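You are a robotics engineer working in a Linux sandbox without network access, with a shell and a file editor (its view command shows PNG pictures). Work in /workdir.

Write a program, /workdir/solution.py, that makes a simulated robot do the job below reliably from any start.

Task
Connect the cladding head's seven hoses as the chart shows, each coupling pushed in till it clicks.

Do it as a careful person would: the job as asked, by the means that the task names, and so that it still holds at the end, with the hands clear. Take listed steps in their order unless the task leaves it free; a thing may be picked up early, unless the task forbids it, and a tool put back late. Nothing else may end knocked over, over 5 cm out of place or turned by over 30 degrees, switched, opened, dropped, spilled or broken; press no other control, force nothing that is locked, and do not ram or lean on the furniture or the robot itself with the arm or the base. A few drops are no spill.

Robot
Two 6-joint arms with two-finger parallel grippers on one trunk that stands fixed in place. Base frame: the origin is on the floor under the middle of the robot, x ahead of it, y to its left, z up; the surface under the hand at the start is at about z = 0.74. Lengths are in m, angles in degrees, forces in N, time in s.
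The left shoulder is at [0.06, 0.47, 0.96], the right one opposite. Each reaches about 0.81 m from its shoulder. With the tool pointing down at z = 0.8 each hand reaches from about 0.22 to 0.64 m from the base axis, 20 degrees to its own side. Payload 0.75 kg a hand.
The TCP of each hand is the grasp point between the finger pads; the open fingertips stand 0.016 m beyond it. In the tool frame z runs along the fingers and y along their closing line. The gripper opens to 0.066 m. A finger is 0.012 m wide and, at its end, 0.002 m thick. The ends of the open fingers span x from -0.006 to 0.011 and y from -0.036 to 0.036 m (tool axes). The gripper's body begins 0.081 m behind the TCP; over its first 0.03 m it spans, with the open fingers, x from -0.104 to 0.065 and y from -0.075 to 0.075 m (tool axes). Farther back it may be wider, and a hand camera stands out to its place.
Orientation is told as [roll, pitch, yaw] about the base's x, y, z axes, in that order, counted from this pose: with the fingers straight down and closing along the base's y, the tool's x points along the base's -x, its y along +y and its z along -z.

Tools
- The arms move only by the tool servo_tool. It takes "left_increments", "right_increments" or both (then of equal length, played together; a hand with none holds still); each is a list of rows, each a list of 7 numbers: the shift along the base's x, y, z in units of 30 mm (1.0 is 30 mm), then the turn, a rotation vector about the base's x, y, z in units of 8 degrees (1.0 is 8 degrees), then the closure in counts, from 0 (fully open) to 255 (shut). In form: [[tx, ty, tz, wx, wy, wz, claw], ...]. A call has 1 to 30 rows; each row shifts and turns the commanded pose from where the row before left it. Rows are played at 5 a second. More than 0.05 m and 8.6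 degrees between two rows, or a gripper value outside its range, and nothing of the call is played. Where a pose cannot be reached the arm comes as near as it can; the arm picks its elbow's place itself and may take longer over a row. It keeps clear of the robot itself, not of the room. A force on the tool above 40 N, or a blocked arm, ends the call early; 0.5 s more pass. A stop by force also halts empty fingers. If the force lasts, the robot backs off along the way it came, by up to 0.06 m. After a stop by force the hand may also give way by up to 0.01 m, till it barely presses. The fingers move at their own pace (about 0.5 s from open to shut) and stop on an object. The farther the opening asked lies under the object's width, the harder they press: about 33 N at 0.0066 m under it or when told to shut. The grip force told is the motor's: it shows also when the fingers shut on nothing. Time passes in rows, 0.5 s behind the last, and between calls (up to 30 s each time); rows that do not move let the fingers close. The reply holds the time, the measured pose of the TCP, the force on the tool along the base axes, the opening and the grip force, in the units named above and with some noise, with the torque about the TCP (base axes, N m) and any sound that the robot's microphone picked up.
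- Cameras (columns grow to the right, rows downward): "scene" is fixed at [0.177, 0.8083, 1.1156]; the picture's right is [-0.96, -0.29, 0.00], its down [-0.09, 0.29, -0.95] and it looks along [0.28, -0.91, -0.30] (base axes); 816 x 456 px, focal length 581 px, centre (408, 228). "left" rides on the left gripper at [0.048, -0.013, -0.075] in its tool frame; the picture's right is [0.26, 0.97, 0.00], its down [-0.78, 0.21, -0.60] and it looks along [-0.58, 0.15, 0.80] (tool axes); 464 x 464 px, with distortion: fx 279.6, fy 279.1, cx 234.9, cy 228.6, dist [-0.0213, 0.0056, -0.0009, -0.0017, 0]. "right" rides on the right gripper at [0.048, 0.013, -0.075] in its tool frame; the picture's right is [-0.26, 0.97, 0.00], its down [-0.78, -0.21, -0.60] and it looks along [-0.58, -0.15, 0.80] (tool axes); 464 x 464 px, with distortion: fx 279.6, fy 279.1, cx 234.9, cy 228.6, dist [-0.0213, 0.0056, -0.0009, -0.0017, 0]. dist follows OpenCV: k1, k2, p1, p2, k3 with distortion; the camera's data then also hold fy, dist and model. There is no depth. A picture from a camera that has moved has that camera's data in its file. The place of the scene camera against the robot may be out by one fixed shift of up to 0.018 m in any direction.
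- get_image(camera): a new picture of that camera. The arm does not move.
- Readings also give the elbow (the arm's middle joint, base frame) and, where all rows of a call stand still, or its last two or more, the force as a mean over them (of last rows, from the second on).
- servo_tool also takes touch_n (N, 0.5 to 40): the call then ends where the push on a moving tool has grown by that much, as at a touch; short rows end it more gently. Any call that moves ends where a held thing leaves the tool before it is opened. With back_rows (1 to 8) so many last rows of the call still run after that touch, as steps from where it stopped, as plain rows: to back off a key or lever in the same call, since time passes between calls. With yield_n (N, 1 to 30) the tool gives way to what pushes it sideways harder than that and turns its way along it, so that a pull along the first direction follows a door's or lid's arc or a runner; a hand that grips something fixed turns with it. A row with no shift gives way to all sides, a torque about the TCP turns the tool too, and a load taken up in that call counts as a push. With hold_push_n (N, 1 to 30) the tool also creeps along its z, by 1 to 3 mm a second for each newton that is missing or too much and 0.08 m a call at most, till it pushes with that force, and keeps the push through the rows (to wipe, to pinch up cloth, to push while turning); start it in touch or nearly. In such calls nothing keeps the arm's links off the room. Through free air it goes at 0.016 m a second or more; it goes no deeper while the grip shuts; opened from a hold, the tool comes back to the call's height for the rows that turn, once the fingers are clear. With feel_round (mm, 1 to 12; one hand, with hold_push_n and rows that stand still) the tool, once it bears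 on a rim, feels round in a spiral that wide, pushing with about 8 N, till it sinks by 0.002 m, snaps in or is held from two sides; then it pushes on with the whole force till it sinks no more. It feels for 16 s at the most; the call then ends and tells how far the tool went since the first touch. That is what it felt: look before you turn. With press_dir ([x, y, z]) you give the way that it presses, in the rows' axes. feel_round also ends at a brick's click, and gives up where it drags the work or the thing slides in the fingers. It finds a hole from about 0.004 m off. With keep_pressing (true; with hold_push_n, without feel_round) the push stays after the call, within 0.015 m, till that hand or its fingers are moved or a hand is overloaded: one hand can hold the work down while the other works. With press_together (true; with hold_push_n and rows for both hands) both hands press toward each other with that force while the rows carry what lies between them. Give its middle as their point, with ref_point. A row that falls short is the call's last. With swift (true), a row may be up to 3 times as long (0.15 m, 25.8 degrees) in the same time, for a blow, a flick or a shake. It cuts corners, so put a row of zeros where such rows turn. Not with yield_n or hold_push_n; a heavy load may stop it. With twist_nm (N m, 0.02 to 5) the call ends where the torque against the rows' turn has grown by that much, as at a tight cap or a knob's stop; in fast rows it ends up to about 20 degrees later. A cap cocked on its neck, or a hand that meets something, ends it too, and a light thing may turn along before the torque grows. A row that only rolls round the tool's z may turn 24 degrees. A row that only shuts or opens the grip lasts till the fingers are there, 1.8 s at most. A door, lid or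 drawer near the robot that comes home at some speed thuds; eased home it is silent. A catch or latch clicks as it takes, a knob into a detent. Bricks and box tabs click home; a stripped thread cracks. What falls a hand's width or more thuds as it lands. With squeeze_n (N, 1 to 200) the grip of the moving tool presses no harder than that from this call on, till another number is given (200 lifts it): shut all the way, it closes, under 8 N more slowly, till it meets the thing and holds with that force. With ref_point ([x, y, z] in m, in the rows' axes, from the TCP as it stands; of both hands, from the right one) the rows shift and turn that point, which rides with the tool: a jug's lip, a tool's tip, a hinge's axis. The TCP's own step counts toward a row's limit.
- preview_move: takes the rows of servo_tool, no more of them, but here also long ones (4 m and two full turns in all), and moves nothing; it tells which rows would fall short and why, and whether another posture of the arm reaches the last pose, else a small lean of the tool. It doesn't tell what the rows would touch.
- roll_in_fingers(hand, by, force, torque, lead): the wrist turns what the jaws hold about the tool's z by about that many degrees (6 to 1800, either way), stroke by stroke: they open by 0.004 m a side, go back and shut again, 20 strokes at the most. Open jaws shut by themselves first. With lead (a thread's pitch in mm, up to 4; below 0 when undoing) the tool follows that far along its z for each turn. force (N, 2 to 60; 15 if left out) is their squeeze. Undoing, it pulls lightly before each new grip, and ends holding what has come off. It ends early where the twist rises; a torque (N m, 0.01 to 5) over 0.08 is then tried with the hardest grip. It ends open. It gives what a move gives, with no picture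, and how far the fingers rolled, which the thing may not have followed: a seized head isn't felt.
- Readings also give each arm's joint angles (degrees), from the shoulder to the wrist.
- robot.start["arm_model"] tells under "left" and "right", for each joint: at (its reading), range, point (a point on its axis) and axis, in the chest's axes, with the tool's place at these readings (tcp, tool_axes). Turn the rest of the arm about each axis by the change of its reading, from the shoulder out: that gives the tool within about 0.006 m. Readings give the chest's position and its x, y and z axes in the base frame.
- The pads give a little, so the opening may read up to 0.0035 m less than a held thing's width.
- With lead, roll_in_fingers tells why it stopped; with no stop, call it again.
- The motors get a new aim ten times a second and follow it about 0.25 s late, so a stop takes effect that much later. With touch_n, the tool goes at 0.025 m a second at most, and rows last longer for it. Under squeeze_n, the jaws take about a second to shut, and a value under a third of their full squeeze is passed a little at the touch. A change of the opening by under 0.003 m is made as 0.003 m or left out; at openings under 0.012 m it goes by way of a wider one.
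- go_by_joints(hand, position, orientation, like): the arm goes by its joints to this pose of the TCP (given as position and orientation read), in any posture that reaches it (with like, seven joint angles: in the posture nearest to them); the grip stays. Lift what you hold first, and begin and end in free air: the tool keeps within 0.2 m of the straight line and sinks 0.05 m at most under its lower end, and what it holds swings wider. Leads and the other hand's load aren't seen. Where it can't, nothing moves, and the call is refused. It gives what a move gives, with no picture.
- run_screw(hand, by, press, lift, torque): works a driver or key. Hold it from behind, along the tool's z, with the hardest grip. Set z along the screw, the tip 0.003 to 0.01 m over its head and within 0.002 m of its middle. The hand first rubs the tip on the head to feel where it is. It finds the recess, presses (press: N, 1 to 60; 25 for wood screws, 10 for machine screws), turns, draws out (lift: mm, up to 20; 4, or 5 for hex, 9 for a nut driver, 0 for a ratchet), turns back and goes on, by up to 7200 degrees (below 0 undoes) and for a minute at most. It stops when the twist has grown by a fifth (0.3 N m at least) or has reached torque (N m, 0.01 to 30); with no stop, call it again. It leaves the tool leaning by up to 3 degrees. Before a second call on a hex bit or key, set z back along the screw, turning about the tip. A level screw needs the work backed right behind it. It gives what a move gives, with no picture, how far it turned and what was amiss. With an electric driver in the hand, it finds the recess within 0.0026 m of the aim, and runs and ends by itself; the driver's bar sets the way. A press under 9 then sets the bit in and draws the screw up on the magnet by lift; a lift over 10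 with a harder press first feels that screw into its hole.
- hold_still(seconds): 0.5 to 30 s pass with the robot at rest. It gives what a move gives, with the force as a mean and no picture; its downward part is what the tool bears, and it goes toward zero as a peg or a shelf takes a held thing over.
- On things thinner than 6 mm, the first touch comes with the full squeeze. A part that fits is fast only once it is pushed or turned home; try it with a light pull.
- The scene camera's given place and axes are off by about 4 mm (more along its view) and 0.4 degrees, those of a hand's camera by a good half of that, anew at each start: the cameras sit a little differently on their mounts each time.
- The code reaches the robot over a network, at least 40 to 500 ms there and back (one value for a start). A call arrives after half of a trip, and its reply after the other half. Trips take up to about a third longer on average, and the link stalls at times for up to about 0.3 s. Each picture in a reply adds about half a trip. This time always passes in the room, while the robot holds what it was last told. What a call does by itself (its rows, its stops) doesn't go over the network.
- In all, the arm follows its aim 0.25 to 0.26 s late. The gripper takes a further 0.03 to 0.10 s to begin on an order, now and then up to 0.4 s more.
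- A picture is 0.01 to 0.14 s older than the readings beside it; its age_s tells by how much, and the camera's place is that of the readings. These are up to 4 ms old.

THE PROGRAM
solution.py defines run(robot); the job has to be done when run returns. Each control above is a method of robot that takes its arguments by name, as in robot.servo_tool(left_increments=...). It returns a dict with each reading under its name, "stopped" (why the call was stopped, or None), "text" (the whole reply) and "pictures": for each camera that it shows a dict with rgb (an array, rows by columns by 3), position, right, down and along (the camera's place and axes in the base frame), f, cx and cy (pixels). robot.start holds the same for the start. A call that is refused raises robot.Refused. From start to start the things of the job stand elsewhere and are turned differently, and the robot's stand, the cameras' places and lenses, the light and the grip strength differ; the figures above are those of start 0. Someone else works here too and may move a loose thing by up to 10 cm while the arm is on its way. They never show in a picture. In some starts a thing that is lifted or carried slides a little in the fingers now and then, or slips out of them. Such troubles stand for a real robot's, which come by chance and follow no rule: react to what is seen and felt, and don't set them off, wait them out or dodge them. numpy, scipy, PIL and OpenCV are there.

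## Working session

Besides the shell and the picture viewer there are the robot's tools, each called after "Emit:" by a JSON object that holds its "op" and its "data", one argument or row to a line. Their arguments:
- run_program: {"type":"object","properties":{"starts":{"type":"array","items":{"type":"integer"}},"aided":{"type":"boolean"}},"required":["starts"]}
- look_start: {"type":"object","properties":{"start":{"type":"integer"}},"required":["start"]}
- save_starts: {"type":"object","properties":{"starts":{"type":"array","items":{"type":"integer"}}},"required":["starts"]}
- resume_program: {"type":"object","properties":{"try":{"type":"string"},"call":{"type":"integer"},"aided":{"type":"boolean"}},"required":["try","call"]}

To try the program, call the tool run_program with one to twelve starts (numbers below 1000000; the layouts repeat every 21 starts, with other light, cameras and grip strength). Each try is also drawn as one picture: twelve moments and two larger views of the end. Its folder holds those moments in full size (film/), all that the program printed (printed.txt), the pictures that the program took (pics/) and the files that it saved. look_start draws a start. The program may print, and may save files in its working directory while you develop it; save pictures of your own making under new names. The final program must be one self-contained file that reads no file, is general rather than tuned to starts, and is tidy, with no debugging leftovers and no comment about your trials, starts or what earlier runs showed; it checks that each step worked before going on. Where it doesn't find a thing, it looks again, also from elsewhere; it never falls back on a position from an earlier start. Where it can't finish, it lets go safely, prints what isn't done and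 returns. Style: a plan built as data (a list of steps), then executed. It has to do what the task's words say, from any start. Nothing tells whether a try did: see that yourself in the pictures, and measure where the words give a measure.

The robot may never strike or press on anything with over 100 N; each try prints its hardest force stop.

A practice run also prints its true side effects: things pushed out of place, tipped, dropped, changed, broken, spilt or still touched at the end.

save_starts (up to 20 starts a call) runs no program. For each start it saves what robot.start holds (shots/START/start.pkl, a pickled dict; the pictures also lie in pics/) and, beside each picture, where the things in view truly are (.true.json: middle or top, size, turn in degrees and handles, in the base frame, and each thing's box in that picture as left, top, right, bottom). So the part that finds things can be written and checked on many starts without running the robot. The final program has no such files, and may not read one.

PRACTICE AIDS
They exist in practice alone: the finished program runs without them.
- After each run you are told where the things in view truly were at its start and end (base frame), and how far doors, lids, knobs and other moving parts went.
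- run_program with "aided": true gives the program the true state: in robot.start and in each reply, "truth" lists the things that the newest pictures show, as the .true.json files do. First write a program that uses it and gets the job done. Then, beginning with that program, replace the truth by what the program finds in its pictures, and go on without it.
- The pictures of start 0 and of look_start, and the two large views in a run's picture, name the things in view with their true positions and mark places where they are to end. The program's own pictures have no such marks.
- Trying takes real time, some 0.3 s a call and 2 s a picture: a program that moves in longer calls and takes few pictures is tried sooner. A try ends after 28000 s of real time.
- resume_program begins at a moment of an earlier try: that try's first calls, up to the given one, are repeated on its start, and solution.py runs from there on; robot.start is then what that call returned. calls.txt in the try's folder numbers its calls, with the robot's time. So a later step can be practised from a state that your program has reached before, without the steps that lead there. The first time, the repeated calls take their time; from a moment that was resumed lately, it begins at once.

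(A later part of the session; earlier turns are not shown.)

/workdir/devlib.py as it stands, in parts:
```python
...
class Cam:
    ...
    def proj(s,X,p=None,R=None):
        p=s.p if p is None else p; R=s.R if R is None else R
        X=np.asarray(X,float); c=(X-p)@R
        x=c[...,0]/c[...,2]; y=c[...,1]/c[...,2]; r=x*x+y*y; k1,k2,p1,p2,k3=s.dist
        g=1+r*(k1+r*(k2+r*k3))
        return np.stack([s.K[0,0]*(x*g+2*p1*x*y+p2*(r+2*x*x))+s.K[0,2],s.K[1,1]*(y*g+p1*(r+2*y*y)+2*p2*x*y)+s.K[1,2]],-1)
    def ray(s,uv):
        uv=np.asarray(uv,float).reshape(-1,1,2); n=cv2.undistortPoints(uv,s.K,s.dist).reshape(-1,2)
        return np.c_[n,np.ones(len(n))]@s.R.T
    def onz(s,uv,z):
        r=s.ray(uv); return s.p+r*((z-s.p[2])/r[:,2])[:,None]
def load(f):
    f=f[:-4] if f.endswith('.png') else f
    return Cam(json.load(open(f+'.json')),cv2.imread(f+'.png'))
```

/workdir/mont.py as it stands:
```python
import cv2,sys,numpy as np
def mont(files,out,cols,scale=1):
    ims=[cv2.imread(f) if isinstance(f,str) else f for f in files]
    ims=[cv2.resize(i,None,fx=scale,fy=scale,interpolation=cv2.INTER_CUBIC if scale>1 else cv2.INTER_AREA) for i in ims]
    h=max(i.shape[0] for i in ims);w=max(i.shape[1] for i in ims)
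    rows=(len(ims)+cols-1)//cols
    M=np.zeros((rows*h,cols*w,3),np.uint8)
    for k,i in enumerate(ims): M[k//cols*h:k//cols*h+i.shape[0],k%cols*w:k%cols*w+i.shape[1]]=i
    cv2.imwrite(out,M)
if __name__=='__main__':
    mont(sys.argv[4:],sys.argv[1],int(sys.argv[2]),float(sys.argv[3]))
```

Emit:
{"op": "run_program", "data": {
  "starts": [0,21,5,2],
  "aided": true
}}

```text
start 0: the program ran to its end; ended at 114 s after 100 calls; force stops 0; side effects: none; picture: runs/005_start0/film.png
truly, at the start (base frame, m): white hose middle [0.355, 0.31, 0.744]; white hose coupling middle [0.48, 0.326, 0.747], turned -95.0 degrees; white hose coupling middle [0.475, 0.272, 0.747], turned -95.0 degrees; white hose middle [0.382, 0.116, 0.748]; white hose coupling middle [0.43, 0.228, 0.747], turned -33.0 degrees; white hose coupling middle [0.443, 0.222, 0.747], turned -21.0 degrees; white hose middle [0.331, 0.006, 0.744]; white hose coupling middle [0.45, -0.034, 0.747], turned -121.0 degrees; white hose coupling middle [0.423, -0.081, 0.747], turned -121.0 degrees; white hose middle [0.352, -0.303, 0.744]; white hose coupling middle [0.462, -0.249, 0.747], turned -70.0 degrees; white hose coupling middle [0.48, -0.299, 0.747], turned -70.0 degrees; blue hose middle [0.29, -0.142, 0.744]; blue hose coupling middle [0.415, -0.136, 0.747], turned -100.0 degrees; blue hose coupling middle [0.406, -0.189, 0.747], turned -100.0 degrees; red hose middle [0.274, -0.379, 0.744]
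truly, at the end (base frame, m): white hose middle [0.355, 0.31, 0.744]; white hose coupling middle [0.48, 0.326, 0.747], turned -95.0 degrees; white hose coupling middle [0.475, 0.272, 0.747], turned -95.0 degrees; white hose middle [0.382, 0.116, 0.748]; white hose coupling middle [0.43, 0.228, 0.747], turned -33.0 degrees; white hose coupling middle [0.443, 0.222, 0.747], turned -21.0 degrees; white hose middle [0.331, 0.006, 0.744]; white hose coupling middle [0.45, -0.034, 0.747], turned -121.0 degrees; white hose coupling middle [0.423, -0.081, 0.747], turned -121.0 degrees; white hose middle [0.352, -0.303, 0.744]; white hose coupling middle [0.462, -0.249, 0.747], turned -70.0 degrees; white hose coupling middle [0.48, -0.299, 0.747], turned -70.0 degrees; blue hose middle [0.29, -0.142, 0.744]; blue hose coupling middle [0.415, -0.136, 0.747], turned -100.0 degrees; blue hose coupling middle [0.406, -0.189, 0.747], turned -100.0 degrees; red hose middle [0.274, -0.379, 0.744]
right [ 0.3009 -0.1726  0.8561] err [-1.9 -0.5  6.1] [ 0.7 -0.1  0.2] F [0.7, 1.3, 1.2] w 0.0661 None []
56 right [ 0.3958 -0.3138  0.8217] err [-7.2 -1.1  1.7] [ 0.8  0.5 -0.6] F [-2.0, 0.6, 0.4] w 0.0661 None []
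58 right [ 0.3712 -0.1199  0.9788] err [-4.8 -2.6 -1.2] [ 0.1 -0.1  0.2] F [-1.0, -2.7, -0.2] w 0.0661 None []
60 right [ 0.429  -0.2259  0.8514] err [-5.6 -3.6  1.4] [ 0.3  0.9 -0.3] F [-2.6, -1.3, 0.1] w 0.0661 None []
62 right [ 0.4271 -0.0676  0.8973] err [-6.  -4.5 -2.7] [0.3 0.9 0.1] F [-2.6, -2.3, -0.2] w 0.0661 None []
64 right [0.3986 0.0296 0.8171] err [-5.4 -5.1 -2.9] [-0.2  0.2  0. ] F [-3.7, -3.8, -0.4] w 0.0661 None []
66 right [ 0.3051 -0.029   0.8914] err [-2.7 -0.3 -8.6] [-0.2  0.4  0.5] F [1.3, 3.0, -0.7] w 0.0661 None []
68 right [ 0.4559 -0.3113  0.8502] err [-6.3 -2.9  0.2] [ 0.8  1.3 -0.2] F [-2.7, -1.7, -0.5] w 0.0661 None []
70 right [0.3559 0.0038 0.8967] err [-5.3 -4.1 -3.3] [-0.2 -0.1  0.5] F [-2.4, -3.5, -0.8] w 0.0661 None []
72 right [ 0.3158 -0.2851  0.9018] err [-0.8 -1.7  1.8] [0.  0.3 0.2] F [1.1, 1.4, 0.0] w 0.0661 None []
74 right [ 0.3248 -0.1283  0.8999] err [-1.8 -4.8 -0.1] [-0.2 -0.5  0.6] F [-1.8, -2.7, -0.5] w 0.0661 None []
76 right [ 0.3777 -0.3483  0.8256] err [-1.1 -0.3  5.6] [ 1.1 -0.5  0. ] F [0.5, 0.6, 1.7] w 0.0661 None []
78 right [ 0.4574 -0.2913  0.8508] err [-6.3 -2.3  0.8] [0.1 0.3 0.2] F [-2.8, -0.9, -0.3] w 0.0661 None []
80 right [ 0.4444 -0.1415  0.8995] err [-4.3 -3.1 -0.5] [ 0.7  0.8 -0.1] F [-2.2, -1.7, 0.0] w 0.0661 None []
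82 right [0.374  0.0039 0.8174] err [-5.2 -4.7 -2.6] [0.  0.7 0.9] F [-2.2, -5.0, 0.5] w 0.0661 None []
84 right [ 0.4324 -0.3639  0.8175] err [-1.4 -2.  -2.5] [ 0.6  0.9 -0.1] F [1.5, 1.1, -0.7] w 0.0661 None []
86 right [ 0.4606 -0.2452  0.9001] err [-3.4 -4.6  0.1] [ 0.1  0.8 -0.5] F [-2.9, -1.3, 0.2] w 0.0661 None []
88 right [ 0.323  -0.0814  0.8495] err [-5.3 -6.7 -0.5] [0.  0.4 0.3] F [-1.4, -2.9, 0.4] w 0.0661 None []
90 right [ 0.4614 -0.1615  0.8989] err [-2.9 -5.4 -1.1] [ 0.3  0.6 -0. ] F [-3.0, -2.4, 0.2] w 0.0661 None []
92 right [ 0.4029 -0.0674  0.8983] err [-2.6 -4.9 -1.7] [ 0.   0.1 -0.2] F [-2.9, -3.3, -0.5] w 0.0661 None []
94 right [ 0.3067 -0.0438  0.8551] err [-2.2  1.3  5.1] [ 1.2 -0.1  0.5] F [0.4, 0.6, 0.6] w 0.0661 None []
96 right [ 0.3083 -0.2398  0.8202] err [-1.6 -1.8  0.2] [-0.5  0.2  0.2] F [1.2, 2.4, -1.2] w 0.0661 None []
98 right [ 0.4337 -0.0772  0.8179] err [-3.2 -7.  -2.1] [ 0.   0.4 -0.5] F [-2.1, -1.9, -0.4] w 0.0661 None []

start 21: the program ran to its end; ended at 96 s after 100 calls; force stops 0; side effects: none; picture: runs/005_start21/film.png
truly, at the start (base frame, m): white hose middle [0.355, 0.31, 0.744]; white hose coupling middle [0.48, 0.326, 0.747], turned -95.0 degrees; white hose coupling middle [0.475, 0.272, 0.747], turned -95.0 degrees; white hose middle [0.382, 0.116, 0.748]; white hose coupling middle [0.43, 0.228, 0.747], turned -33.0 degrees; white hose coupling middle [0.443, 0.222, 0.747], turned -21.0 degrees; white hose middle [0.331, 0.006, 0.744]; white hose coupling middle [0.45, -0.034, 0.747], turned -121.0 degrees; white hose coupling middle [0.423, -0.081, 0.747], turned -121.0 degrees; white hose middle [0.352, -0.303, 0.744]; white hose coupling middle [0.462, -0.249, 0.747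], turned -70.0 degrees; white hose coupling middle [0.48, -0.299, 0.747], turned -70.0 degrees; blue hose middle [0.29, -0.142, 0.744]; blue hose coupling middle [0.415, -0.136, 0.747], turned -100.0 degrees; blue hose coupling middle [0.406, -0.189, 0.747], turned -100.0 degrees; red hose middle [0.274, -0.379, 0.744]
truly, at the end (base frame, m): white hose middle [0.355, 0.31, 0.744]; white hose coupling middle [0.48, 0.326, 0.747], turned -95.0 degrees; white hose coupling middle [0.475, 0.272, 0.747], turned -95.0 degrees; white hose middle [0.382, 0.116, 0.748]; white hose coupling middle [0.43, 0.228, 0.747], turned -33.0 degrees; white hose coupling middle [0.443, 0.222, 0.747], turned -21.0 degrees; white hose middle [0.331, 0.006, 0.744]; white hose coupling middle [0.45, -0.034, 0.747], turned -121.0 degrees; white hose coupling middle [0.423, -0.081, 0.747], turned -121.0 degrees; white hose middle [0.352, -0.303, 0.744]; white hose coupling middle [0.462, -0.249, 0.747], turned -70.0 degrees; white hose coupling middle [0.48, -0.299, 0.747], turned -70.0 degrees; blue hose middle [0.29, -0.142, 0.744]; blue hose coupling middle [0.415, -0.136, 0.747], turned -100.0 degrees; blue hose coupling middle [0.406, -0.189, 0.747], turned -100.0 degrees; red hose middle [0.274, -0.379, 0.744]
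ight [ 0.3034 -0.1739  0.8562] err [ 0.6 -1.8  6.2] [ 0.4 -0.4  0.2] F [0.8, 0.4, 0.8] w 0.0661 None []
56 right [ 0.397  -0.3116  0.821 ] err [-6.   1.1  1. ] [ 0.7  0.5 -0.7] F [-2.0, -0.2, 0.7] w 0.0661 None []
58 right [ 0.3714 -0.1208  0.9771] err [-4.6 -3.5 -2.9] [ 0.2  0.2 -0.1] F [-1.2, -2.1, -0.5] w 0.0661 None []
60 right [ 0.4285 -0.2242  0.8521] err [-6.1 -1.9  2.1] [ 0.4  0.8 -0.2] F [-1.8, -1.2, -0.7] w 0.0661 None []
62 right [ 0.4251 -0.0644  0.8974] err [-8.  -1.3 -2.6] [-0.   0.6  0.2] F [-1.9, -2.4, -0.2] w 0.0661 None []
64 right [0.3985 0.0312 0.8163] err [-5.5 -3.5 -3.7] [0.  0.  0.2] F [-2.9, -3.8, 0.1] w 0.0661 None []
66 right [ 0.3053 -0.0304  0.8939] err [-2.5 -1.7 -6.1] [-0.3  0.4  0.3] F [1.7, 3.6, 0.0] w 0.0661 None []
68 right [ 0.4583 -0.313   0.8522] err [-3.9 -4.6  2.2] [ 0.9  0.9 -0. ] F [-2.1, -1.4, 0.4] w 0.0661 None []
70 right [0.3573 0.0036 0.9001] err [-3.9 -4.3  0.1] [-0.4 -0.2  0.7] F [-3.2, -4.1, -0.5] w 0.0661 None []
72 right [ 0.3175 -0.282   0.9033] err [0.9 1.4 3.3] [-0.1  0.3  0.4] F [1.6, 1.1, 0.1] w 0.0661 None []
74 right [ 0.325  -0.1257  0.9001] err [-1.6 -2.2  0.1] [-0.1 -0.5  0.3] F [-1.6, -2.3, -0.9] w 0.0661 None []
76 right [ 0.3796 -0.3444  0.8282] err [0.8 3.6 8.2] [ 0.9 -0.6 -0.1] F [-0.1, -0.2, 1.4] w 0.0661 None []
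78 right [ 0.4582 -0.2921  0.8533] err [-5.5 -3.1  3.3] [0.1 0.4 0.3] F [-2.5, -1.5, 1.1] w 0.0661 None []
80 right [ 0.4447 -0.1412  0.8987] err [-4.  -2.8 -1.3] [ 0.8  0.6 -0.1] F [-3.1, -2.0, -0.5] w 0.0661 None []
82 right [0.3738 0.004  0.8194] err [-5.4 -4.6 -0.6] [0.  0.4 0.6] F [-2.9, -3.4, 0.9] w 0.0661 None []
84 right [ 0.4313 -0.3616  0.8154] err [-2.5  0.3 -4.6] [ 0.6  0.4 -0.1] F [2.7, 0.8, -2.3] w 0.0661 None []
86 right [ 0.4623 -0.2446  0.8982] err [-1.7 -4.  -1.8] [ 0.2  0.5 -0.7] F [-2.3, -1.5, -0.7] w 0.0661 None []
88 right [ 0.3255 -0.0797  0.8519] err [-2.8 -5.   1.9] [ 0.2  0.3 -0.1] F [-0.3, -1.3, 1.2] w 0.0661 None []
90 right [ 0.4618 -0.1637  0.8981] err [-2.5 -7.6 -1.9] [ 0.3  0.2 -0.3] F [-2.5, -2.4, 0.1] w 0.0661 None []
92 right [ 0.4037 -0.0676  0.8988] err [-1.8 -5.1 -1.2] [-0.1  0.2 -0.3] F [-3.0, -2.3, -0.2] w 0.0661 None []
94 right [ 0.3093 -0.0465  0.8537] err [ 0.4 -1.4  3.7] [ 1.1 -0.2  0.4] F [1.3, 0.5, 0.6] w 0.0661 None []
96 right [ 0.31   -0.239   0.8197] err [ 0.1 -1.  -0.3] [-0.5  0.1  0.2] F [2.1, 1.4, -1.4] w 0.0661 None []
98 right [ 0.433  -0.0734  0.818 ] err [-3.9 -3.2 -2. ] [-0.2  0.2 -0.4] F [-1.8, -1.6, 0.1] w 0.0661 None []

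start 5: the program ran to its end; ended at 97 s after 100 calls; force stops 0; side effects: none; picture: runs/005_start5/film.png
truly, at the start (base frame, m): white hose middle [0.388, 0.263, 0.744]; white hose coupling middle [0.512, 0.288, 0.747], turned -91.0 degrees; white hose coupling middle [0.511, 0.234, 0.747], turned -91.0 degrees; white hose middle [0.387, 0.147, 0.744]; white hose coupling middle [0.513, 0.154, 0.747], turned -99.0 degrees; white hose coupling middle [0.504, 0.101, 0.747], turned -99.0 degrees; white hose middle [0.369, -0.139, 0.749]; white hose coupling middle [0.472, -0.064, 0.747], turned -65.0 degrees; white hose coupling middle [0.491, -0.113, 0.747], turned -65.0 degrees; white hose middle [0.278, -0.345, 0.745]; white hose coupling middle [0.389, -0.285, 0.747], turned -72.0 degrees; white hose coupling middle [0.397, -0.319, 0.747], turned -65.0 degrees; blue hose middle [0.387, -0.152, 0.744]; blue hose coupling middle [0.507, -0.191, 0.747], turned -120.0 degrees; blue hose coupling middle [0.48, -0.238, 0.747], turned -120.0 degrees; red hose middle [0.319, -0.411, 0.746]
truly, at the end (base frame, m): white hose middle [0.388, 0.263, 0.744]; white hose coupling middle [0.512, 0.288, 0.747], turned -91.0 degrees; white hose coupling middle [0.511, 0.234, 0.747], turned -91.0 degrees; white hose middle [0.387, 0.147, 0.744]; white hose coupling middle [0.513, 0.154, 0.747], turned -99.0 degrees; white hose coupling middle [0.504, 0.101, 0.747], turned -99.0 degrees; white hose middle [0.369, -0.139, 0.749]; white hose coupling middle [0.472, -0.064, 0.747], turned -65.0 degrees; white hose coupling middle [0.491, -0.113, 0.747], turned -65.0 degrees; white hose middle [0.278, -0.345, 0.745]; white hose coupling middle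 [0.389, -0.285, 0.747], turned -72.0 degrees; white hose coupling middle [0.397, -0.319, 0.747], turned -65.0 degrees; blue hose middle [0.387, -0.152, 0.744]; blue hose coupling middle [0.507, -0.191, 0.747], turned -120.0 degrees; blue hose coupling middle [0.48, -0.238, 0.747], turned -120.0 degrees; red hose middle [0.319, -0.411, 0.746]
t [ 0.3017 -0.1745  0.8524] err [-1.1 -2.4  2.4] [ 0.4 -0.1  0.3] F [0.7, 0.8, 1.0] w 0.0661 None []
56 right [ 0.3984 -0.3153  0.8194] err [-4.6 -2.6 -0.6] [ 0.8  0.4 -1. ] F [-2.9, 0.2, 1.0] w 0.0661 None []
58 right [ 0.3727 -0.12    0.9761] err [-3.3 -2.7 -3.9] [0.1 0.  0.2] F [-1.3, -2.0, -0.5] w 0.0661 None []
60 right [ 0.4291 -0.2247  0.8493] err [-5.5 -2.4 -0.7] [ 0.3  0.6 -0.2] F [-2.4, -1.8, 0.8] w 0.0661 None []
62 right [ 0.4261 -0.0663  0.896 ] err [-7.  -3.2 -4. ] [-0.2  0.7  0.4] F [-2.1, -2.4, 0.6] w 0.0661 None []
64 right [0.3999 0.031  0.816 ] err [-4.1 -3.7 -4. ] [-0.3  0.3  0. ] F [-3.4, -3.7, 0.5] w 0.0661 None []
66 right [ 0.306  -0.0284  0.8891] err [ -1.8   0.3 -10.9] [-0.8  0.5  0.1] F [1.5, 3.1, -0.5] w 0.0661 None []
68 right [ 0.4565 -0.3122  0.8494] err [-5.7 -3.8 -0.6] [ 0.8  1.  -0.5] F [-2.0, -1.4, 0.6] w 0.0661 None []
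70 right [0.3566 0.0028 0.896 ] err [-4.6 -5.1 -4. ] [-0.1 -0.1  0.6] F [-1.7, -3.6, -0.3] w 0.0661 None []
72 right [ 0.316  -0.2842  0.8993] err [-0.6 -0.8 -0.7] [-0.2  0.2  0. ] F [1.5, 1.5, -0.2] w 0.0661 None []
74 right [ 0.3238 -0.1281  0.9008] err [-2.8 -4.6  0.8] [-0.1 -0.4  0.5] F [-0.6, -2.3, -0.6] w 0.0661 None []
76 right [ 0.3789 -0.3491  0.8263] err [ 0.1 -1.1  6.3] [ 0.7 -0.1 -0.2] F [0.0, 0.5, 1.3] w 0.0661 None []
78 right [ 0.4588 -0.291   0.8502] err [-4.9 -2.   0.2] [0.1 0.3 0.3] F [-1.7, -0.5, 0.5] w 0.0661 None []
80 right [ 0.4437 -0.1412  0.897 ] err [-5.  -2.8 -3. ] [ 0.4  1.  -0.1] F [-1.9, -2.7, -0.5] w 0.0661 None []
82 right [0.3749 0.0038 0.8172] err [-4.3 -4.8 -2.8] [-0.   0.2  0.7] F [-2.2, -3.2, -0.3] w 0.0661 None []
84 right [ 0.4326 -0.3644  0.8169] err [-1.2 -2.5 -3.1] [ 0.4  0.7 -0. ] F [1.7, 1.0, -2.6] w 0.0661 None []
86 right [ 0.4618 -0.2453  0.8996] err [-2.2 -4.7 -0.4] [-0.1  0.6 -0.4] F [-2.8, -1.3, 0.4] w 0.0661 None []
88 right [ 0.3244 -0.0782  0.8492] err [-3.9 -3.5 -0.8] [0.  0.4 0.2] F [-1.0, -2.1, 0.9] w 0.0661 None []
90 right [ 0.4621 -0.1591  0.897 ] err [-2.2 -3.  -3. ] [ 0.3  0.2 -0.2] F [-1.5, -2.2, -0.4] w 0.0661 None []
92 right [ 0.4014 -0.0641  0.8976] err [-4.1 -1.6 -2.4] [-0.1  0.4 -0. ] F [-2.8, -1.8, 0.7] w 0.0661 None []
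94 right [ 0.3061 -0.0451  0.8527] err [-2.8  0.   2.7] [1.  0.1 0.4] F [0.2, 0.9, 0.6] w 0.0661 None []
96 right [ 0.3079 -0.2417  0.8192] err [-2.  -3.7 -0.8] [-0.6 -0.   0.1] F [1.8, 2.2, -0.9] w 0.0661 None []
98 right [ 0.4326 -0.0761  0.8183] err [-4.3 -5.9 -1.7] [-0.1  0.1 -0.3] F [-2.6, -2.0, 0.2] w 0.0661 None []

start 2: the program ran to its end; ended at 98 s after 100 calls; force stops 0; side effects: none; picture: runs/005_start2/film.png
truly, at the start (base frame, m): white hose middle [0.321, 0.402, 0.744]; white hose coupling middle [0.416, 0.484, 0.747], turned -62.0 degrees; white hose coupling middle [0.442, 0.437, 0.747], turned -62.0 degrees; white hose middle [0.285, 0.325, 0.746]; white hose coupling middle [0.399, 0.353, 0.749], turned 114.0 degrees; white hose coupling middle [0.408, 0.323, 0.747], turned 82.0 degrees; white hose middle [0.386, 0.06, 0.744]; white hose coupling middle [0.502, 0.109, 0.747], turned -78.0 degrees; white hose coupling middle [0.513, 0.056, 0.747], turned -81.0 degrees; white hose middle [0.384, -0.172, 0.744]; white hose coupling middle [0.474, -0.085, 0.747], turned -58.0 degrees; white hose coupling middle [0.503, -0.131, 0.747], turned -58.0 degrees; blue hose middle [0.309, -0.026, 0.744]; blue hose coupling middle [0.427, 0.006, 0.747], turned -88.0 degrees; blue hose coupling middle [0.434, -0.024, 0.747], turned -78.0 degrees; red hose middle [0.429, -0.313, 0.744]
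truly, at the end (base frame, m): white hose middle [0.321, 0.402, 0.744]; white hose coupling middle [0.416, 0.484, 0.747], turned -62.0 degrees; white hose coupling middle [0.442, 0.437, 0.747], turned -62.0 degrees; white hose middle [0.285, 0.325, 0.746]; white hose coupling middle [0.399, 0.353, 0.749], turned 114.0 degrees; white hose coupling middle [0.408, 0.323, 0.747], turned 82.0 degrees; white hose middle [0.386, 0.06, 0.744]; white hose coupling middle [0.502, 0.109, 0.747], turned -78.0 degrees; white hose coupling middle [0.513, 0.056, 0.747], turned -81.0 degrees; white hose middle [0.384, -0.172, 0.744]; white hose coupling middle [0.474, -0.085, 0.747], turned -58.0 degrees; white hose coupling middle [0.503, -0.131, 0.747], turned -58.0 degrees; blue hose middle [0.309, -0.026, 0.744]; blue hose coupling middle [0.427, 0.006, 0.747], turned -88.0 degrees; blue hose coupling middle [0.434, -0.024, 0.747], turned -78.0 degrees; red hose middle [0.429, -0.313, 0.744]
, -1.8, 0.2] w 0.066 None []
54 right [ 0.3015 -0.174   0.8587] err [-1.3 -1.9  8.7] [ 0.8 -0.3  0.3] F [0.4, 0.6, 1.2] w 0.066 None []
56 right [ 0.3966 -0.3148  0.8263] err [-6.4 -2.1  6.3] [ 1.1  0.3 -0.5] F [-2.2, -1.4, 0.7] w 0.066 None []
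58 right [ 0.3711 -0.1184  0.9816] err [-4.9 -1.1  1.6] [ 0.3 -0.1  0.1] F [-1.3, -1.7, 0.3] w 0.066 None []
60 right [ 0.429  -0.2247  0.8524] err [-5.6 -2.4  2.4] [ 0.8  0.7 -0.3] F [-1.6, -1.4, -0.7] w 0.066 None []
62 right [ 0.4283 -0.0677  0.9003] err [-4.8 -4.6  0.3] [0.4 0.7 0.1] F [-2.8, -1.3, 1.2] w 0.066 None []
64 right [0.4012 0.0306 0.8197] err [-2.8 -4.1 -0.3] [0.3 0.1 0.4] F [-3.1, -2.7, 0.6] w 0.066 None []
66 right [ 0.3089 -0.031   0.8928] err [ 1.1 -2.3 -7.2] [-0.4  0.3  0.4] F [0.8, 2.6, -1.2] w 0.066 None []
68 right [ 0.4588 -0.3093  0.8535] err [-3.4 -0.9  3.5] [ 0.9  1.1 -0. ] F [-1.8, -0.9, 0.3] w 0.066 None []
70 right [0.3577 0.006  0.9013] err [-3.5 -1.9  1.3] [ 0.4 -0.3  0.7] F [-4.0, -3.5, 0.3] w 0.066 None []
72 right [ 0.3144 -0.2849  0.9031] err [-2.2 -1.5  3.1] [0.2 0.1 0.4] F [2.5, 1.5, 0.7] w 0.066 None []
74 right [ 0.325  -0.1285  0.9032] err [-1.6 -5.   3.2] [ 0.1 -0.8  0.7] F [-1.8, -2.3, -0.9] w 0.066 None []
76 right [ 0.3799 -0.3487  0.8279] err [ 1.1 -0.7  7.9] [ 1.  -0.3 -0.2] F [0.8, -0.4, 1.1] w 0.066 None []
78 right [ 0.4597 -0.2917  0.855 ] err [-4.  -2.7  5. ] [0.4 0.2 0.3] F [-2.8, -0.2, -0.4] w 0.066 None []
80 right [ 0.4463 -0.1418  0.902 ] err [-2.4 -3.4  2. ] [ 0.8  0.8 -0.1] F [-2.8, -2.8, 0.0] w 0.066 None []
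82 right [0.3746 0.004  0.8198] err [-4.6 -4.6 -0.2] [0.4 0.2 1.2] F [-1.4, -3.9, 1.8] w 0.066 None []
84 right [ 0.4325 -0.3614  0.8197] err [-1.3  0.5 -0.3] [ 1.   0.9 -0.1] F [2.0, 1.1, -2.4] w 0.066 None []
86 right [ 0.4627 -0.2438  0.9044] err [-1.3 -3.2  4.4] [ 0.3  0.8 -0.4] F [-2.8, 0.1, 0.4] w 0.066 None []
88 right [ 0.326  -0.0803  0.8536] err [-2.3 -5.6  3.6] [0.6 0.3 0.4] F [-1.1, -2.4, 0.4] w 0.066 None []
90 right [ 0.4604 -0.1605  0.9047] err [-3.9 -4.4  4.7] [ 0.7  0.2 -0.2] F [-2.2, -1.9, -0.8] w 0.066 None []
92 right [ 0.4027 -0.0653  0.9015] err [-2.8 -2.8  1.5] [ 0.3  0.3 -0.3] F [-2.9, -2.3, 0.1] w 0.066 None []
94 right [ 0.3069 -0.0445  0.8573] err [-2.   0.6  7.3] [1.5 0.  0.7] F [0.1, -0.7, 0.1] w 0.066 None []
96 right [ 0.3084 -0.2403  0.8228] err [-1.5 -2.3  2.8] [-0.3 -0.2  0.4] F [2.2, 1.4, -2.3] w 0.066 None []
98 right [ 0.4324 -0.0757  0.8214] err [-4.5 -5.5  1.4] [ 0.4  0.1 -0.2] F [-2.0, -1.3, 1.1] w 0.066 None []
```

```bash
cd /workdir; cat > c1.py <<'E'
from devlib import *
c=load('shots/105/pics/000_scene')
P=np.array([[21,158],[762,39],[378,835]])/3+[0,100]-1/3
# corners TL, TR, BL ; bottom edge on the table, rectangle with level top edge
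r=c.ray(P); BL=c.onz(P[2],0.7405)[0]
def f(x):
    W,H,yaw,tilt=x; u=np.array([np.sin(yaw),-np.cos(yaw),0]); n=np.array([np.cos(yaw),np.sin(yaw),0]); v=n*np.sin(tilt)+np.array([0,0,np.cos(tilt)])
    return (c.proj(np.array([BL+v*H,BL+v*H+u*W]))-P[:2]).ravel()
s=least_squares(f,[0.3,0.22,0,0.6]); print(BL,s.x[:2],np.degrees(s.x[2:]))
W,H,yaw,tilt=s.x; u=np.array([np.sin(yaw),-np.cos(yaw),0]); n=np.array([np.cos(yaw),np.sin(yaw),0]); v=n*np.sin(tilt)+np.array([0,0,np.cos(tilt)])
a,b=np.meshgrid(np.arange(-20,int(W*2000)+20)/2000,H-np.arange(-20,int(H*2000)+20)/2000)
m=c.proj(BL+a[...,None]*u+b[...,None]*v).astype(np.float32)
cv2.imwrite('tmp/tex0.png',cv2.remap(c.img,m,None,cv2.INTER_CUBIC))
E
python3 c1.py; python3 mont.py tmp/a.png 4 0.75 $(ls runs/005_start0/pics/*_left.png | sed -n 2,9p)  $(ls runs/005_start0/pics/*_right.png | sed -n 2,5p) 
```

```text
[0.6702 0.3418 0.7405] [0.4304 0.2972] [-6.5809 28.5958]
```

View /workdir/tmp/a.png

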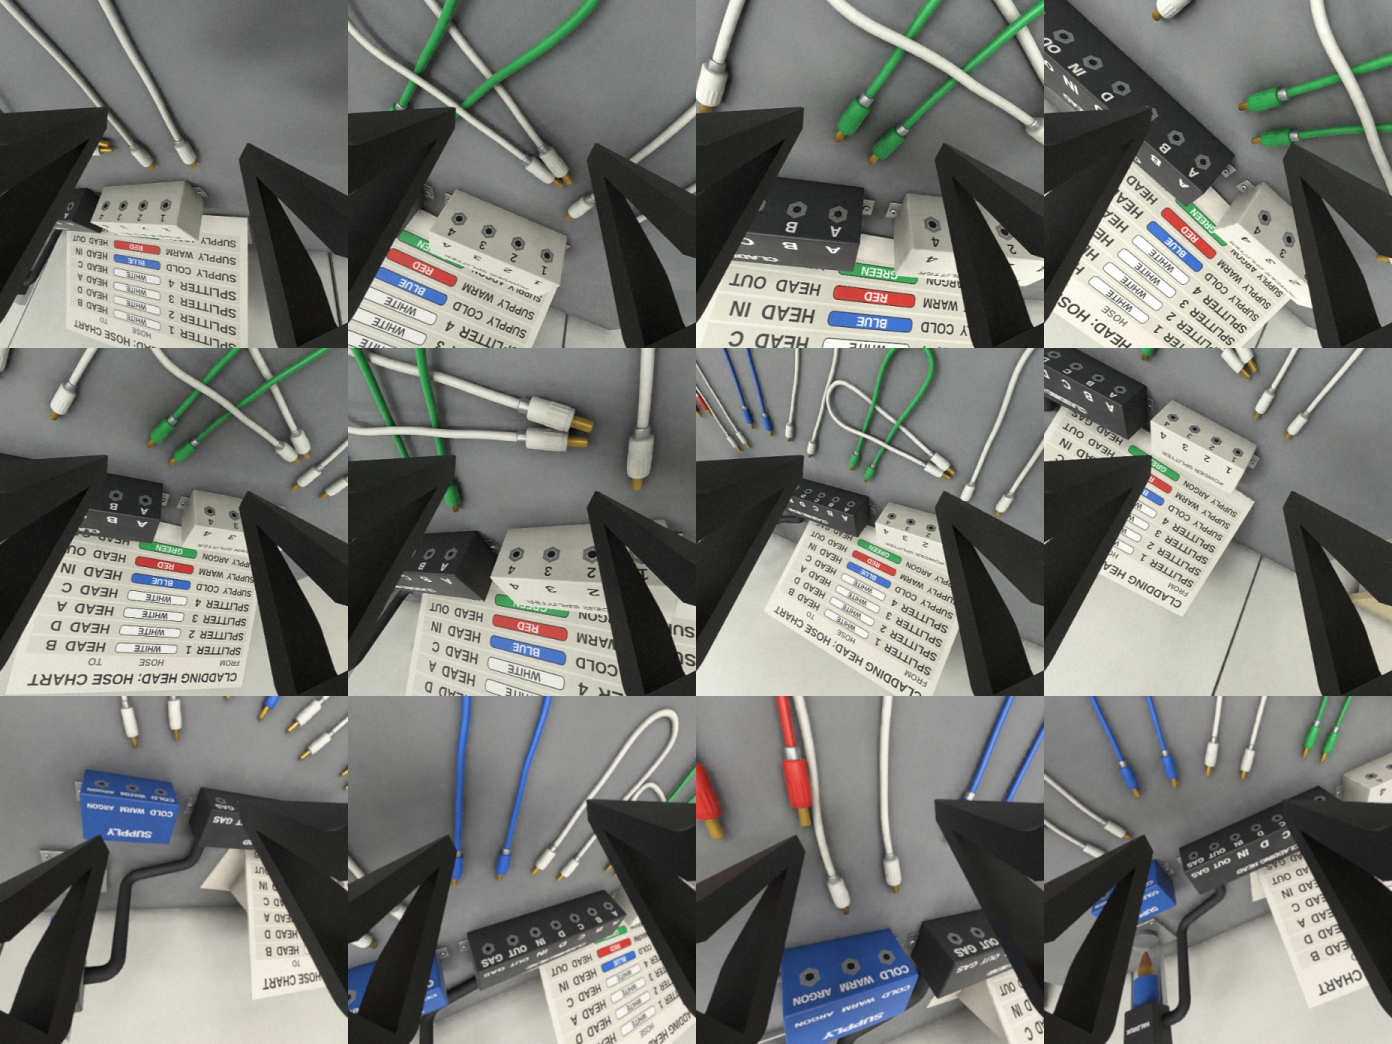

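View /workdir/tmp/tex0.png

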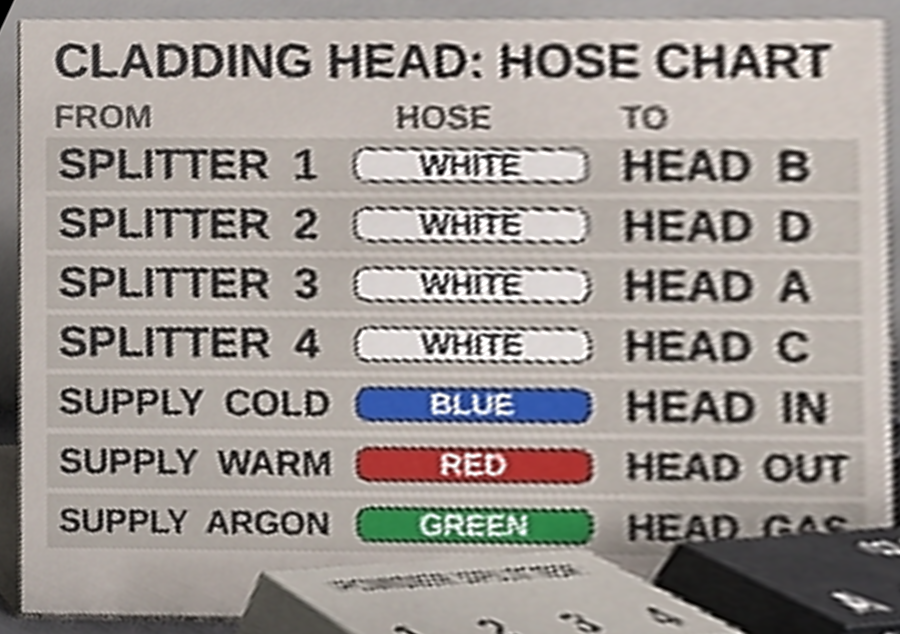

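```bash
cd /workdir; cat >> devlib.py <<'E'
def cuboid(t):
    y=np.radians(t['yaw']+90); a=np.array([np.cos(y),np.sin(y),0]); b=np.array([-np.sin(y),np.cos(y),0]); z=np.array([0,0,1.])
    return np.array([np.array(t['centre'])+i*0.021*a+j*0.007*b+k*0.007*z for i in(-1,1) for j in(-1,1) for k in(-1,1)])
def boxres(c,T,p,R):
    out=[]; H,W=c.img.shape[:2]
    for t in T:
        if 'coupling' not in t['name'] or 'box' not in t or t.get('tilt')!=90: continue
        X=cuboid(t)
        if ((X-c.p)@c.R)[:,2].min()<0.03: continue
        u=c.proj(X,p,R); b=np.array(t['box'],float)
        if b[0]<=0 or b[1]<=0 or b[2]>=W-1 or b[3]>=H-1: continue
        out+=list(np.r_[u.min(0),u.max(0)]-b)
    return np.array(out)
def boxpose(c,T):
    f=lambda x: np.r_[boxres(c,T,c.p+x[:3],Rot.from_rotvec(x[3:]).as_matrix()@c.R),x[:3]/0.05,x[3:]/0.3]
    s=least_squares(f,np.zeros(6)); return s.x,s.fun[:-6]
E
python3 - <<'E'
from devlib import *
for run in ['005_start0']:
    L=pickle.load(open(f'runs/{run}/log.pkl','rb'))
    for e in L:
        c=load(f"runs/{run}/pics/{e['n']:03d}_{e['cam']}")
        T=e['truth']
        if e is L[0]: print(type(T),T[1] if isinstance(T,list) else T.keys())
        T=[dict(t,box=t['box'][e['cam']]) if isinstance(t.get('box'),dict) else t for t in T]
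        x,r=boxpose(c,T)
        if len(r)>=16: print(e['cam'],len(r)//4,r.std().round(2),(x[:3]*1000).round(1),np.degrees(x[3:]).round(1),'camframe',np.degrees(x[3:]@c.R).round(1),e['read'][e['cam']+'_joint angles'])
E
```

```text
<class 'list'> {'name': 'white hose coupling', 'centre': [0.48, 0.326, 0.747], 'size': [0.014, 0.014, 0.042], 'yaw': -95.0, 'tilt': 90, 'foot_top_z': [0.74, 0.754]}Traceback (most recent call last):
  File "<stdin>", line 5, in <module>
  File "/workdir/devlib.py", line 24, in load
    return Cam(json.load(open(f+'.json')),cv2.imread(f+'.png'))
                         ~~~~^^^^^^^^^^^
FileNotFoundError: [Errno 2] No such file or directory: 'runs/005_start0/pics/005_left.json'
```

```bash
cd /workdir; ls runs/005_start0/pics | head -14; python3 - <<'E'
from devlib import *
L=pickle.load(open(f'runs/005_start0/log.pkl','rb'))
print([e['n'] for e in L]); print(L[0]['truth'][:3])
E
ls runs/005_start0/pics/*.png | sed 's/.*\///' | tr '\n' ' '
```

```text
000_left.json
000_left.png
000_right.json
000_right.png
000_scene.json
000_scene.png
003_left.json
003_left.png
006_left.json
006_left.png
008_left.json
008_left.png
010_left.json
010_left.png
[3, 5, 7, 9, 11, 13, 15, 17, 19, 21, 23, 25, 27, 29, 31, 33, 35, 37, 39, 41, 43, 45, 47, 49, 53, 55, 57, 59, 61, 63, 65, 67, 69, 71, 73, 75, 77, 79, 81, 83, 85, 87, 89, 91, 93, 95, 97, 99]
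[{'name': 'white hose', 'centre': [0.355, 0.31, 0.744], 'corners': [[0.279, 0.296, 0.743], [0.449, 0.274, 0.747], [0.454, 0.328, 0.747], [0.281, 0.34, 0.743]], 'top_z': 0.747}, {'name': 'white hose coupling', 'centre': [0.48, 0.326, 0.747], 'size': [0.014, 0.014, 0.042], 'yaw': -95.0, 'tilt': 90, 'foot_top_z': [0.74, 0.754]}, {'name': 'white hose coupling', 'centre': [0.475, 0.272, 0.747], 'size': [0.014, 0.014, 0.042], 'yaw': -95.0, 'tilt': 90, 'foot_top_z': [0.74, 0.754]}]
000_left.png 000_right.png 000_scene.png 003_left.png 006_left.png 008_left.png 010_left.png 013_left.png 015_left.png 017_left.png 020_left.png 022_left.png 024_left.png 027_left.png 029_left.png 031_left.png 034_left.png 036_left.png 038_left.png 041_left.png 043_left.png 045_left.png 048_left.png 050_left.png 052_left.png 055_left.png 057_left.png 062_right.png 064_right.png 067_right.png 069_right.png 071_right.png 074_right.png 076_right.png 079_right.png 081_right.png 084_right.png 086_right.png 088_right.png 091_right.png 093_right.png 095_right.png 098_right.png 100_right.png 103_right.png 105_right.png 107_right.png 110_right.png 112_right.png 114_right.png 117_right.png 
```

```bash
cd /workdir; cat > c2.py <<'E'
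from devlib import *
def runpics(run):
    L=pickle.load(open(f'runs/{run}/log.pkl','rb'))
    F=[f for f in sorted(glob.glob(f'runs/{run}/pics/*.png')) if '000_' not in f]
    assert len(F)==len(L)
    return [(load(f),e) for f,e in zip(F,L)]
# chart frame: u right, v down, w into the sheet; origin top-left
W,H=0.42,0.297; S=2000
def align(c,tex,valid,R,t,levels=(2.5,1.2,0.6),mask=None):
    """direct alignment: camera point = R X + t"""
    g=cv2.cvtColor(c.img,cv2.COLOR_BGR2GRAY).astype(np.float32)
    big=cv2.GaussianBlur(cv2.dilate(g,np.ones((9,9))),(0,0),2)
    ok=(cv2.erode(cv2.morphologyEx(g,cv2.MORPH_CLOSE,np.ones((9,9))),np.ones((7,7)))>0.55*np.percentile(g,90))
    vv,uu=np.nonzero(ok); n=cv2.undistortPoints(np.c_[uu,vv].astype(float).reshape(-1,1,2),c.K,c.dist).reshape(-1,2); ray=np.c_[n,np.ones(len(n))]
    for sg in levels:
        I=(cv2.GaussianBlur(g,(0,0),sg)/big)[vv,uu]
        mm=np.linalg.norm(R@[W/2,H/2,0]+t)/c.K[0,0]*S
        T=cv2.GaussianBlur(tex,(0,0),max(0.5,np.hypot(sg,0.5)*mm)); Tx=cv2.Sobel(T,-1,1,0)/8*S; Ty=cv2.Sobel(T,-1,0,1)/8*S
        for it in range(8):
            o=-R.T@t; d=ray@R; lam=-o[2]/d[:,2]; X=o+d*lam[:,None]
            m=(lam>0)&(X[:,0]>0.008)&(X[:,0]<W-0.008)&(X[:,1]>0.008)&(X[:,1]<0.235)
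            if m.sum()<1500: return None
            px=(X[m,:2]*S-0.5).astype(np.float32)
            def sm(A):
                from scipy.ndimage import map_coordinates
                return map_coordinates(A,[px[:,1],px[:,0]],order=1)
            v=sm(T); gr=np.c_[sm(Tx),sm(Ty),np.zeros(m.sum())]; dd=d[m]
            gr[:,2]=-(gr[:,0]*dd[:,0]+gr[:,1]*dd[:,1])/dd[:,2]
            A=np.c_[v,np.ones(len(v))]; ab=np.linalg.lstsq(A,I[m],rcond=None)[0]; r=I[m]-A@ab
            Jm=np.c_[ab[0]*gr,ab[0]*np.cross(X[m]-o,gr),A]; w=1/(1+(r/0.06)**2)
            x=np.linalg.solve((Jm*w[:,None]).T@Jm,(Jm*w[:,None]).T@r)
            Rc=Rot.from_rotvec(x[3:6]).as_matrix()@R.T; o=o+x[:3]; R=Rc.T; t=-R@o
    return R,t,np.corrcoef(v,I[m])[0,1],m.sum()
def rect(c,R,t):
    a,b=np.meshgrid((np.arange(int(W*S))+.5)/S,(np.arange(int(H*S))+.5)/S)
    X=np.stack([a,b,0*a],-1); uv=c.proj(X,-R.T@t,R.T).astype(np.float32)
    g=cv2.cvtColor(c.img,cv2.COLOR_BGR2GRAY).astype(np.float32)
    cl=cv2.morphologyEx(g,cv2.MORPH_CLOSE,np.ones((9,9)))
    ok=(cv2.erode(cl,np.ones((9,9)))>0.55*np.percentile(g,90)).astype(np.float32)
    big=cv2.GaussianBlur(cv2.dilate(g,np.ones((9,9))),(0,0),2)
    z=(X@R.T+t)[...,2]
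    return cv2.remap(g/big,uv,None,cv2.INTER_CUBIC),cv2.remap(ok,uv,None,cv2.INTER_NEAREST)*(z>0.05)/z**4
if __name__=='__main__':
    t0=cv2.imread('tmp/tex0.png',0)
    Hm=cv2.getPerspectiveTransform(np.float32([[20,20],[880,20],[896,614],[20,614]]),np.float32([[0,0],[840,0],[840,594],[0,594]]))
    t0=cv2.warpPerspective(t0,Hm,(840,594)); tex=(t0/cv2.GaussianBlur(cv2.dilate(t0,np.ones((25,25))),(0,0),6).astype(np.float32)).astype(np.float32)
    sift=cv2.SIFT_create(); k0,d0=sift.detectAndCompute(cv2.GaussianBlur(t0,(0,0),1.2),None); X0=np.array([[*k.pt,0] for k in k0])/S
    poses={}
    for run in ['005_start0','005_start21','005_start5','005_start2']:
        for i,(c,e) in enumerate(runpics(run)):
            k,d=sift.detectAndCompute(cv2.resize(cv2.cvtColor(c.img,cv2.COLOR_BGR2GRAY),None,fx=2,fy=2,interpolation=cv2.INTER_CUBIC),None)
            M=cv2.BFMatcher().knnMatch(d,d0,k=2); M=[a for a,b in M if a.distance<0.9*b.distance]
            if len(M)<12: continue
            ok,rv,tv,inl=cv2.solvePnPRansac(X0[[m.trainIdx for m in M]],np.array([k[m.queryIdx].pt for m in M])/2,c.K,c.dist,iterationsCount=3000,reprojectionError=3,flags=cv2.SOLVEPNP_SQPNP)
            if not ok or len(inl)<12: continue
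            a=align(c,tex,None,cv2.Rodrigues(rv)[0],tv.ravel())
            if a and a[2]>0.7: poses[run,i]=(c,e,*a)
    print(len(poses))
    for rep in range(3):
        A=0;B=0
        for k,(c,e,R,t,cc,n) in poses.items():
            a,w=rect(c,R,t); A=A+a*w; B=B+w
        tex=(A/(B+1e-6)).astype(np.float32)
        for k,(c,e,R,t,cc,n) in list(poses.items()):
            a=align(c,tex,None,R,t,(0.6,))
            if a: poses[k]=(c,e,*a)
        print(np.percentile([v[4] for v in poses.values()],[5,50,95]))
    cv2.imwrite('tmp/tex1.png',np.clip(tex*255,0,255)); np.save('tmp/tex1.npy',tex); pickle.dump(poses,open('tmp/poses.pkl','wb'))
E
time python3 c2.py
```

```text
129
[0.9486 0.9623 0.9802]
[0.9507 0.9653 0.9825]
[0.9511 0.9661 0.983 ][ WARN:0@186.332] global loadsave.cpp:1063 imwrite_ Unsupported depth image for selected encoder is fallbacked to CV_8U.

real	3m6.665s
user	4m43.116s
sys	0m9.195s
```

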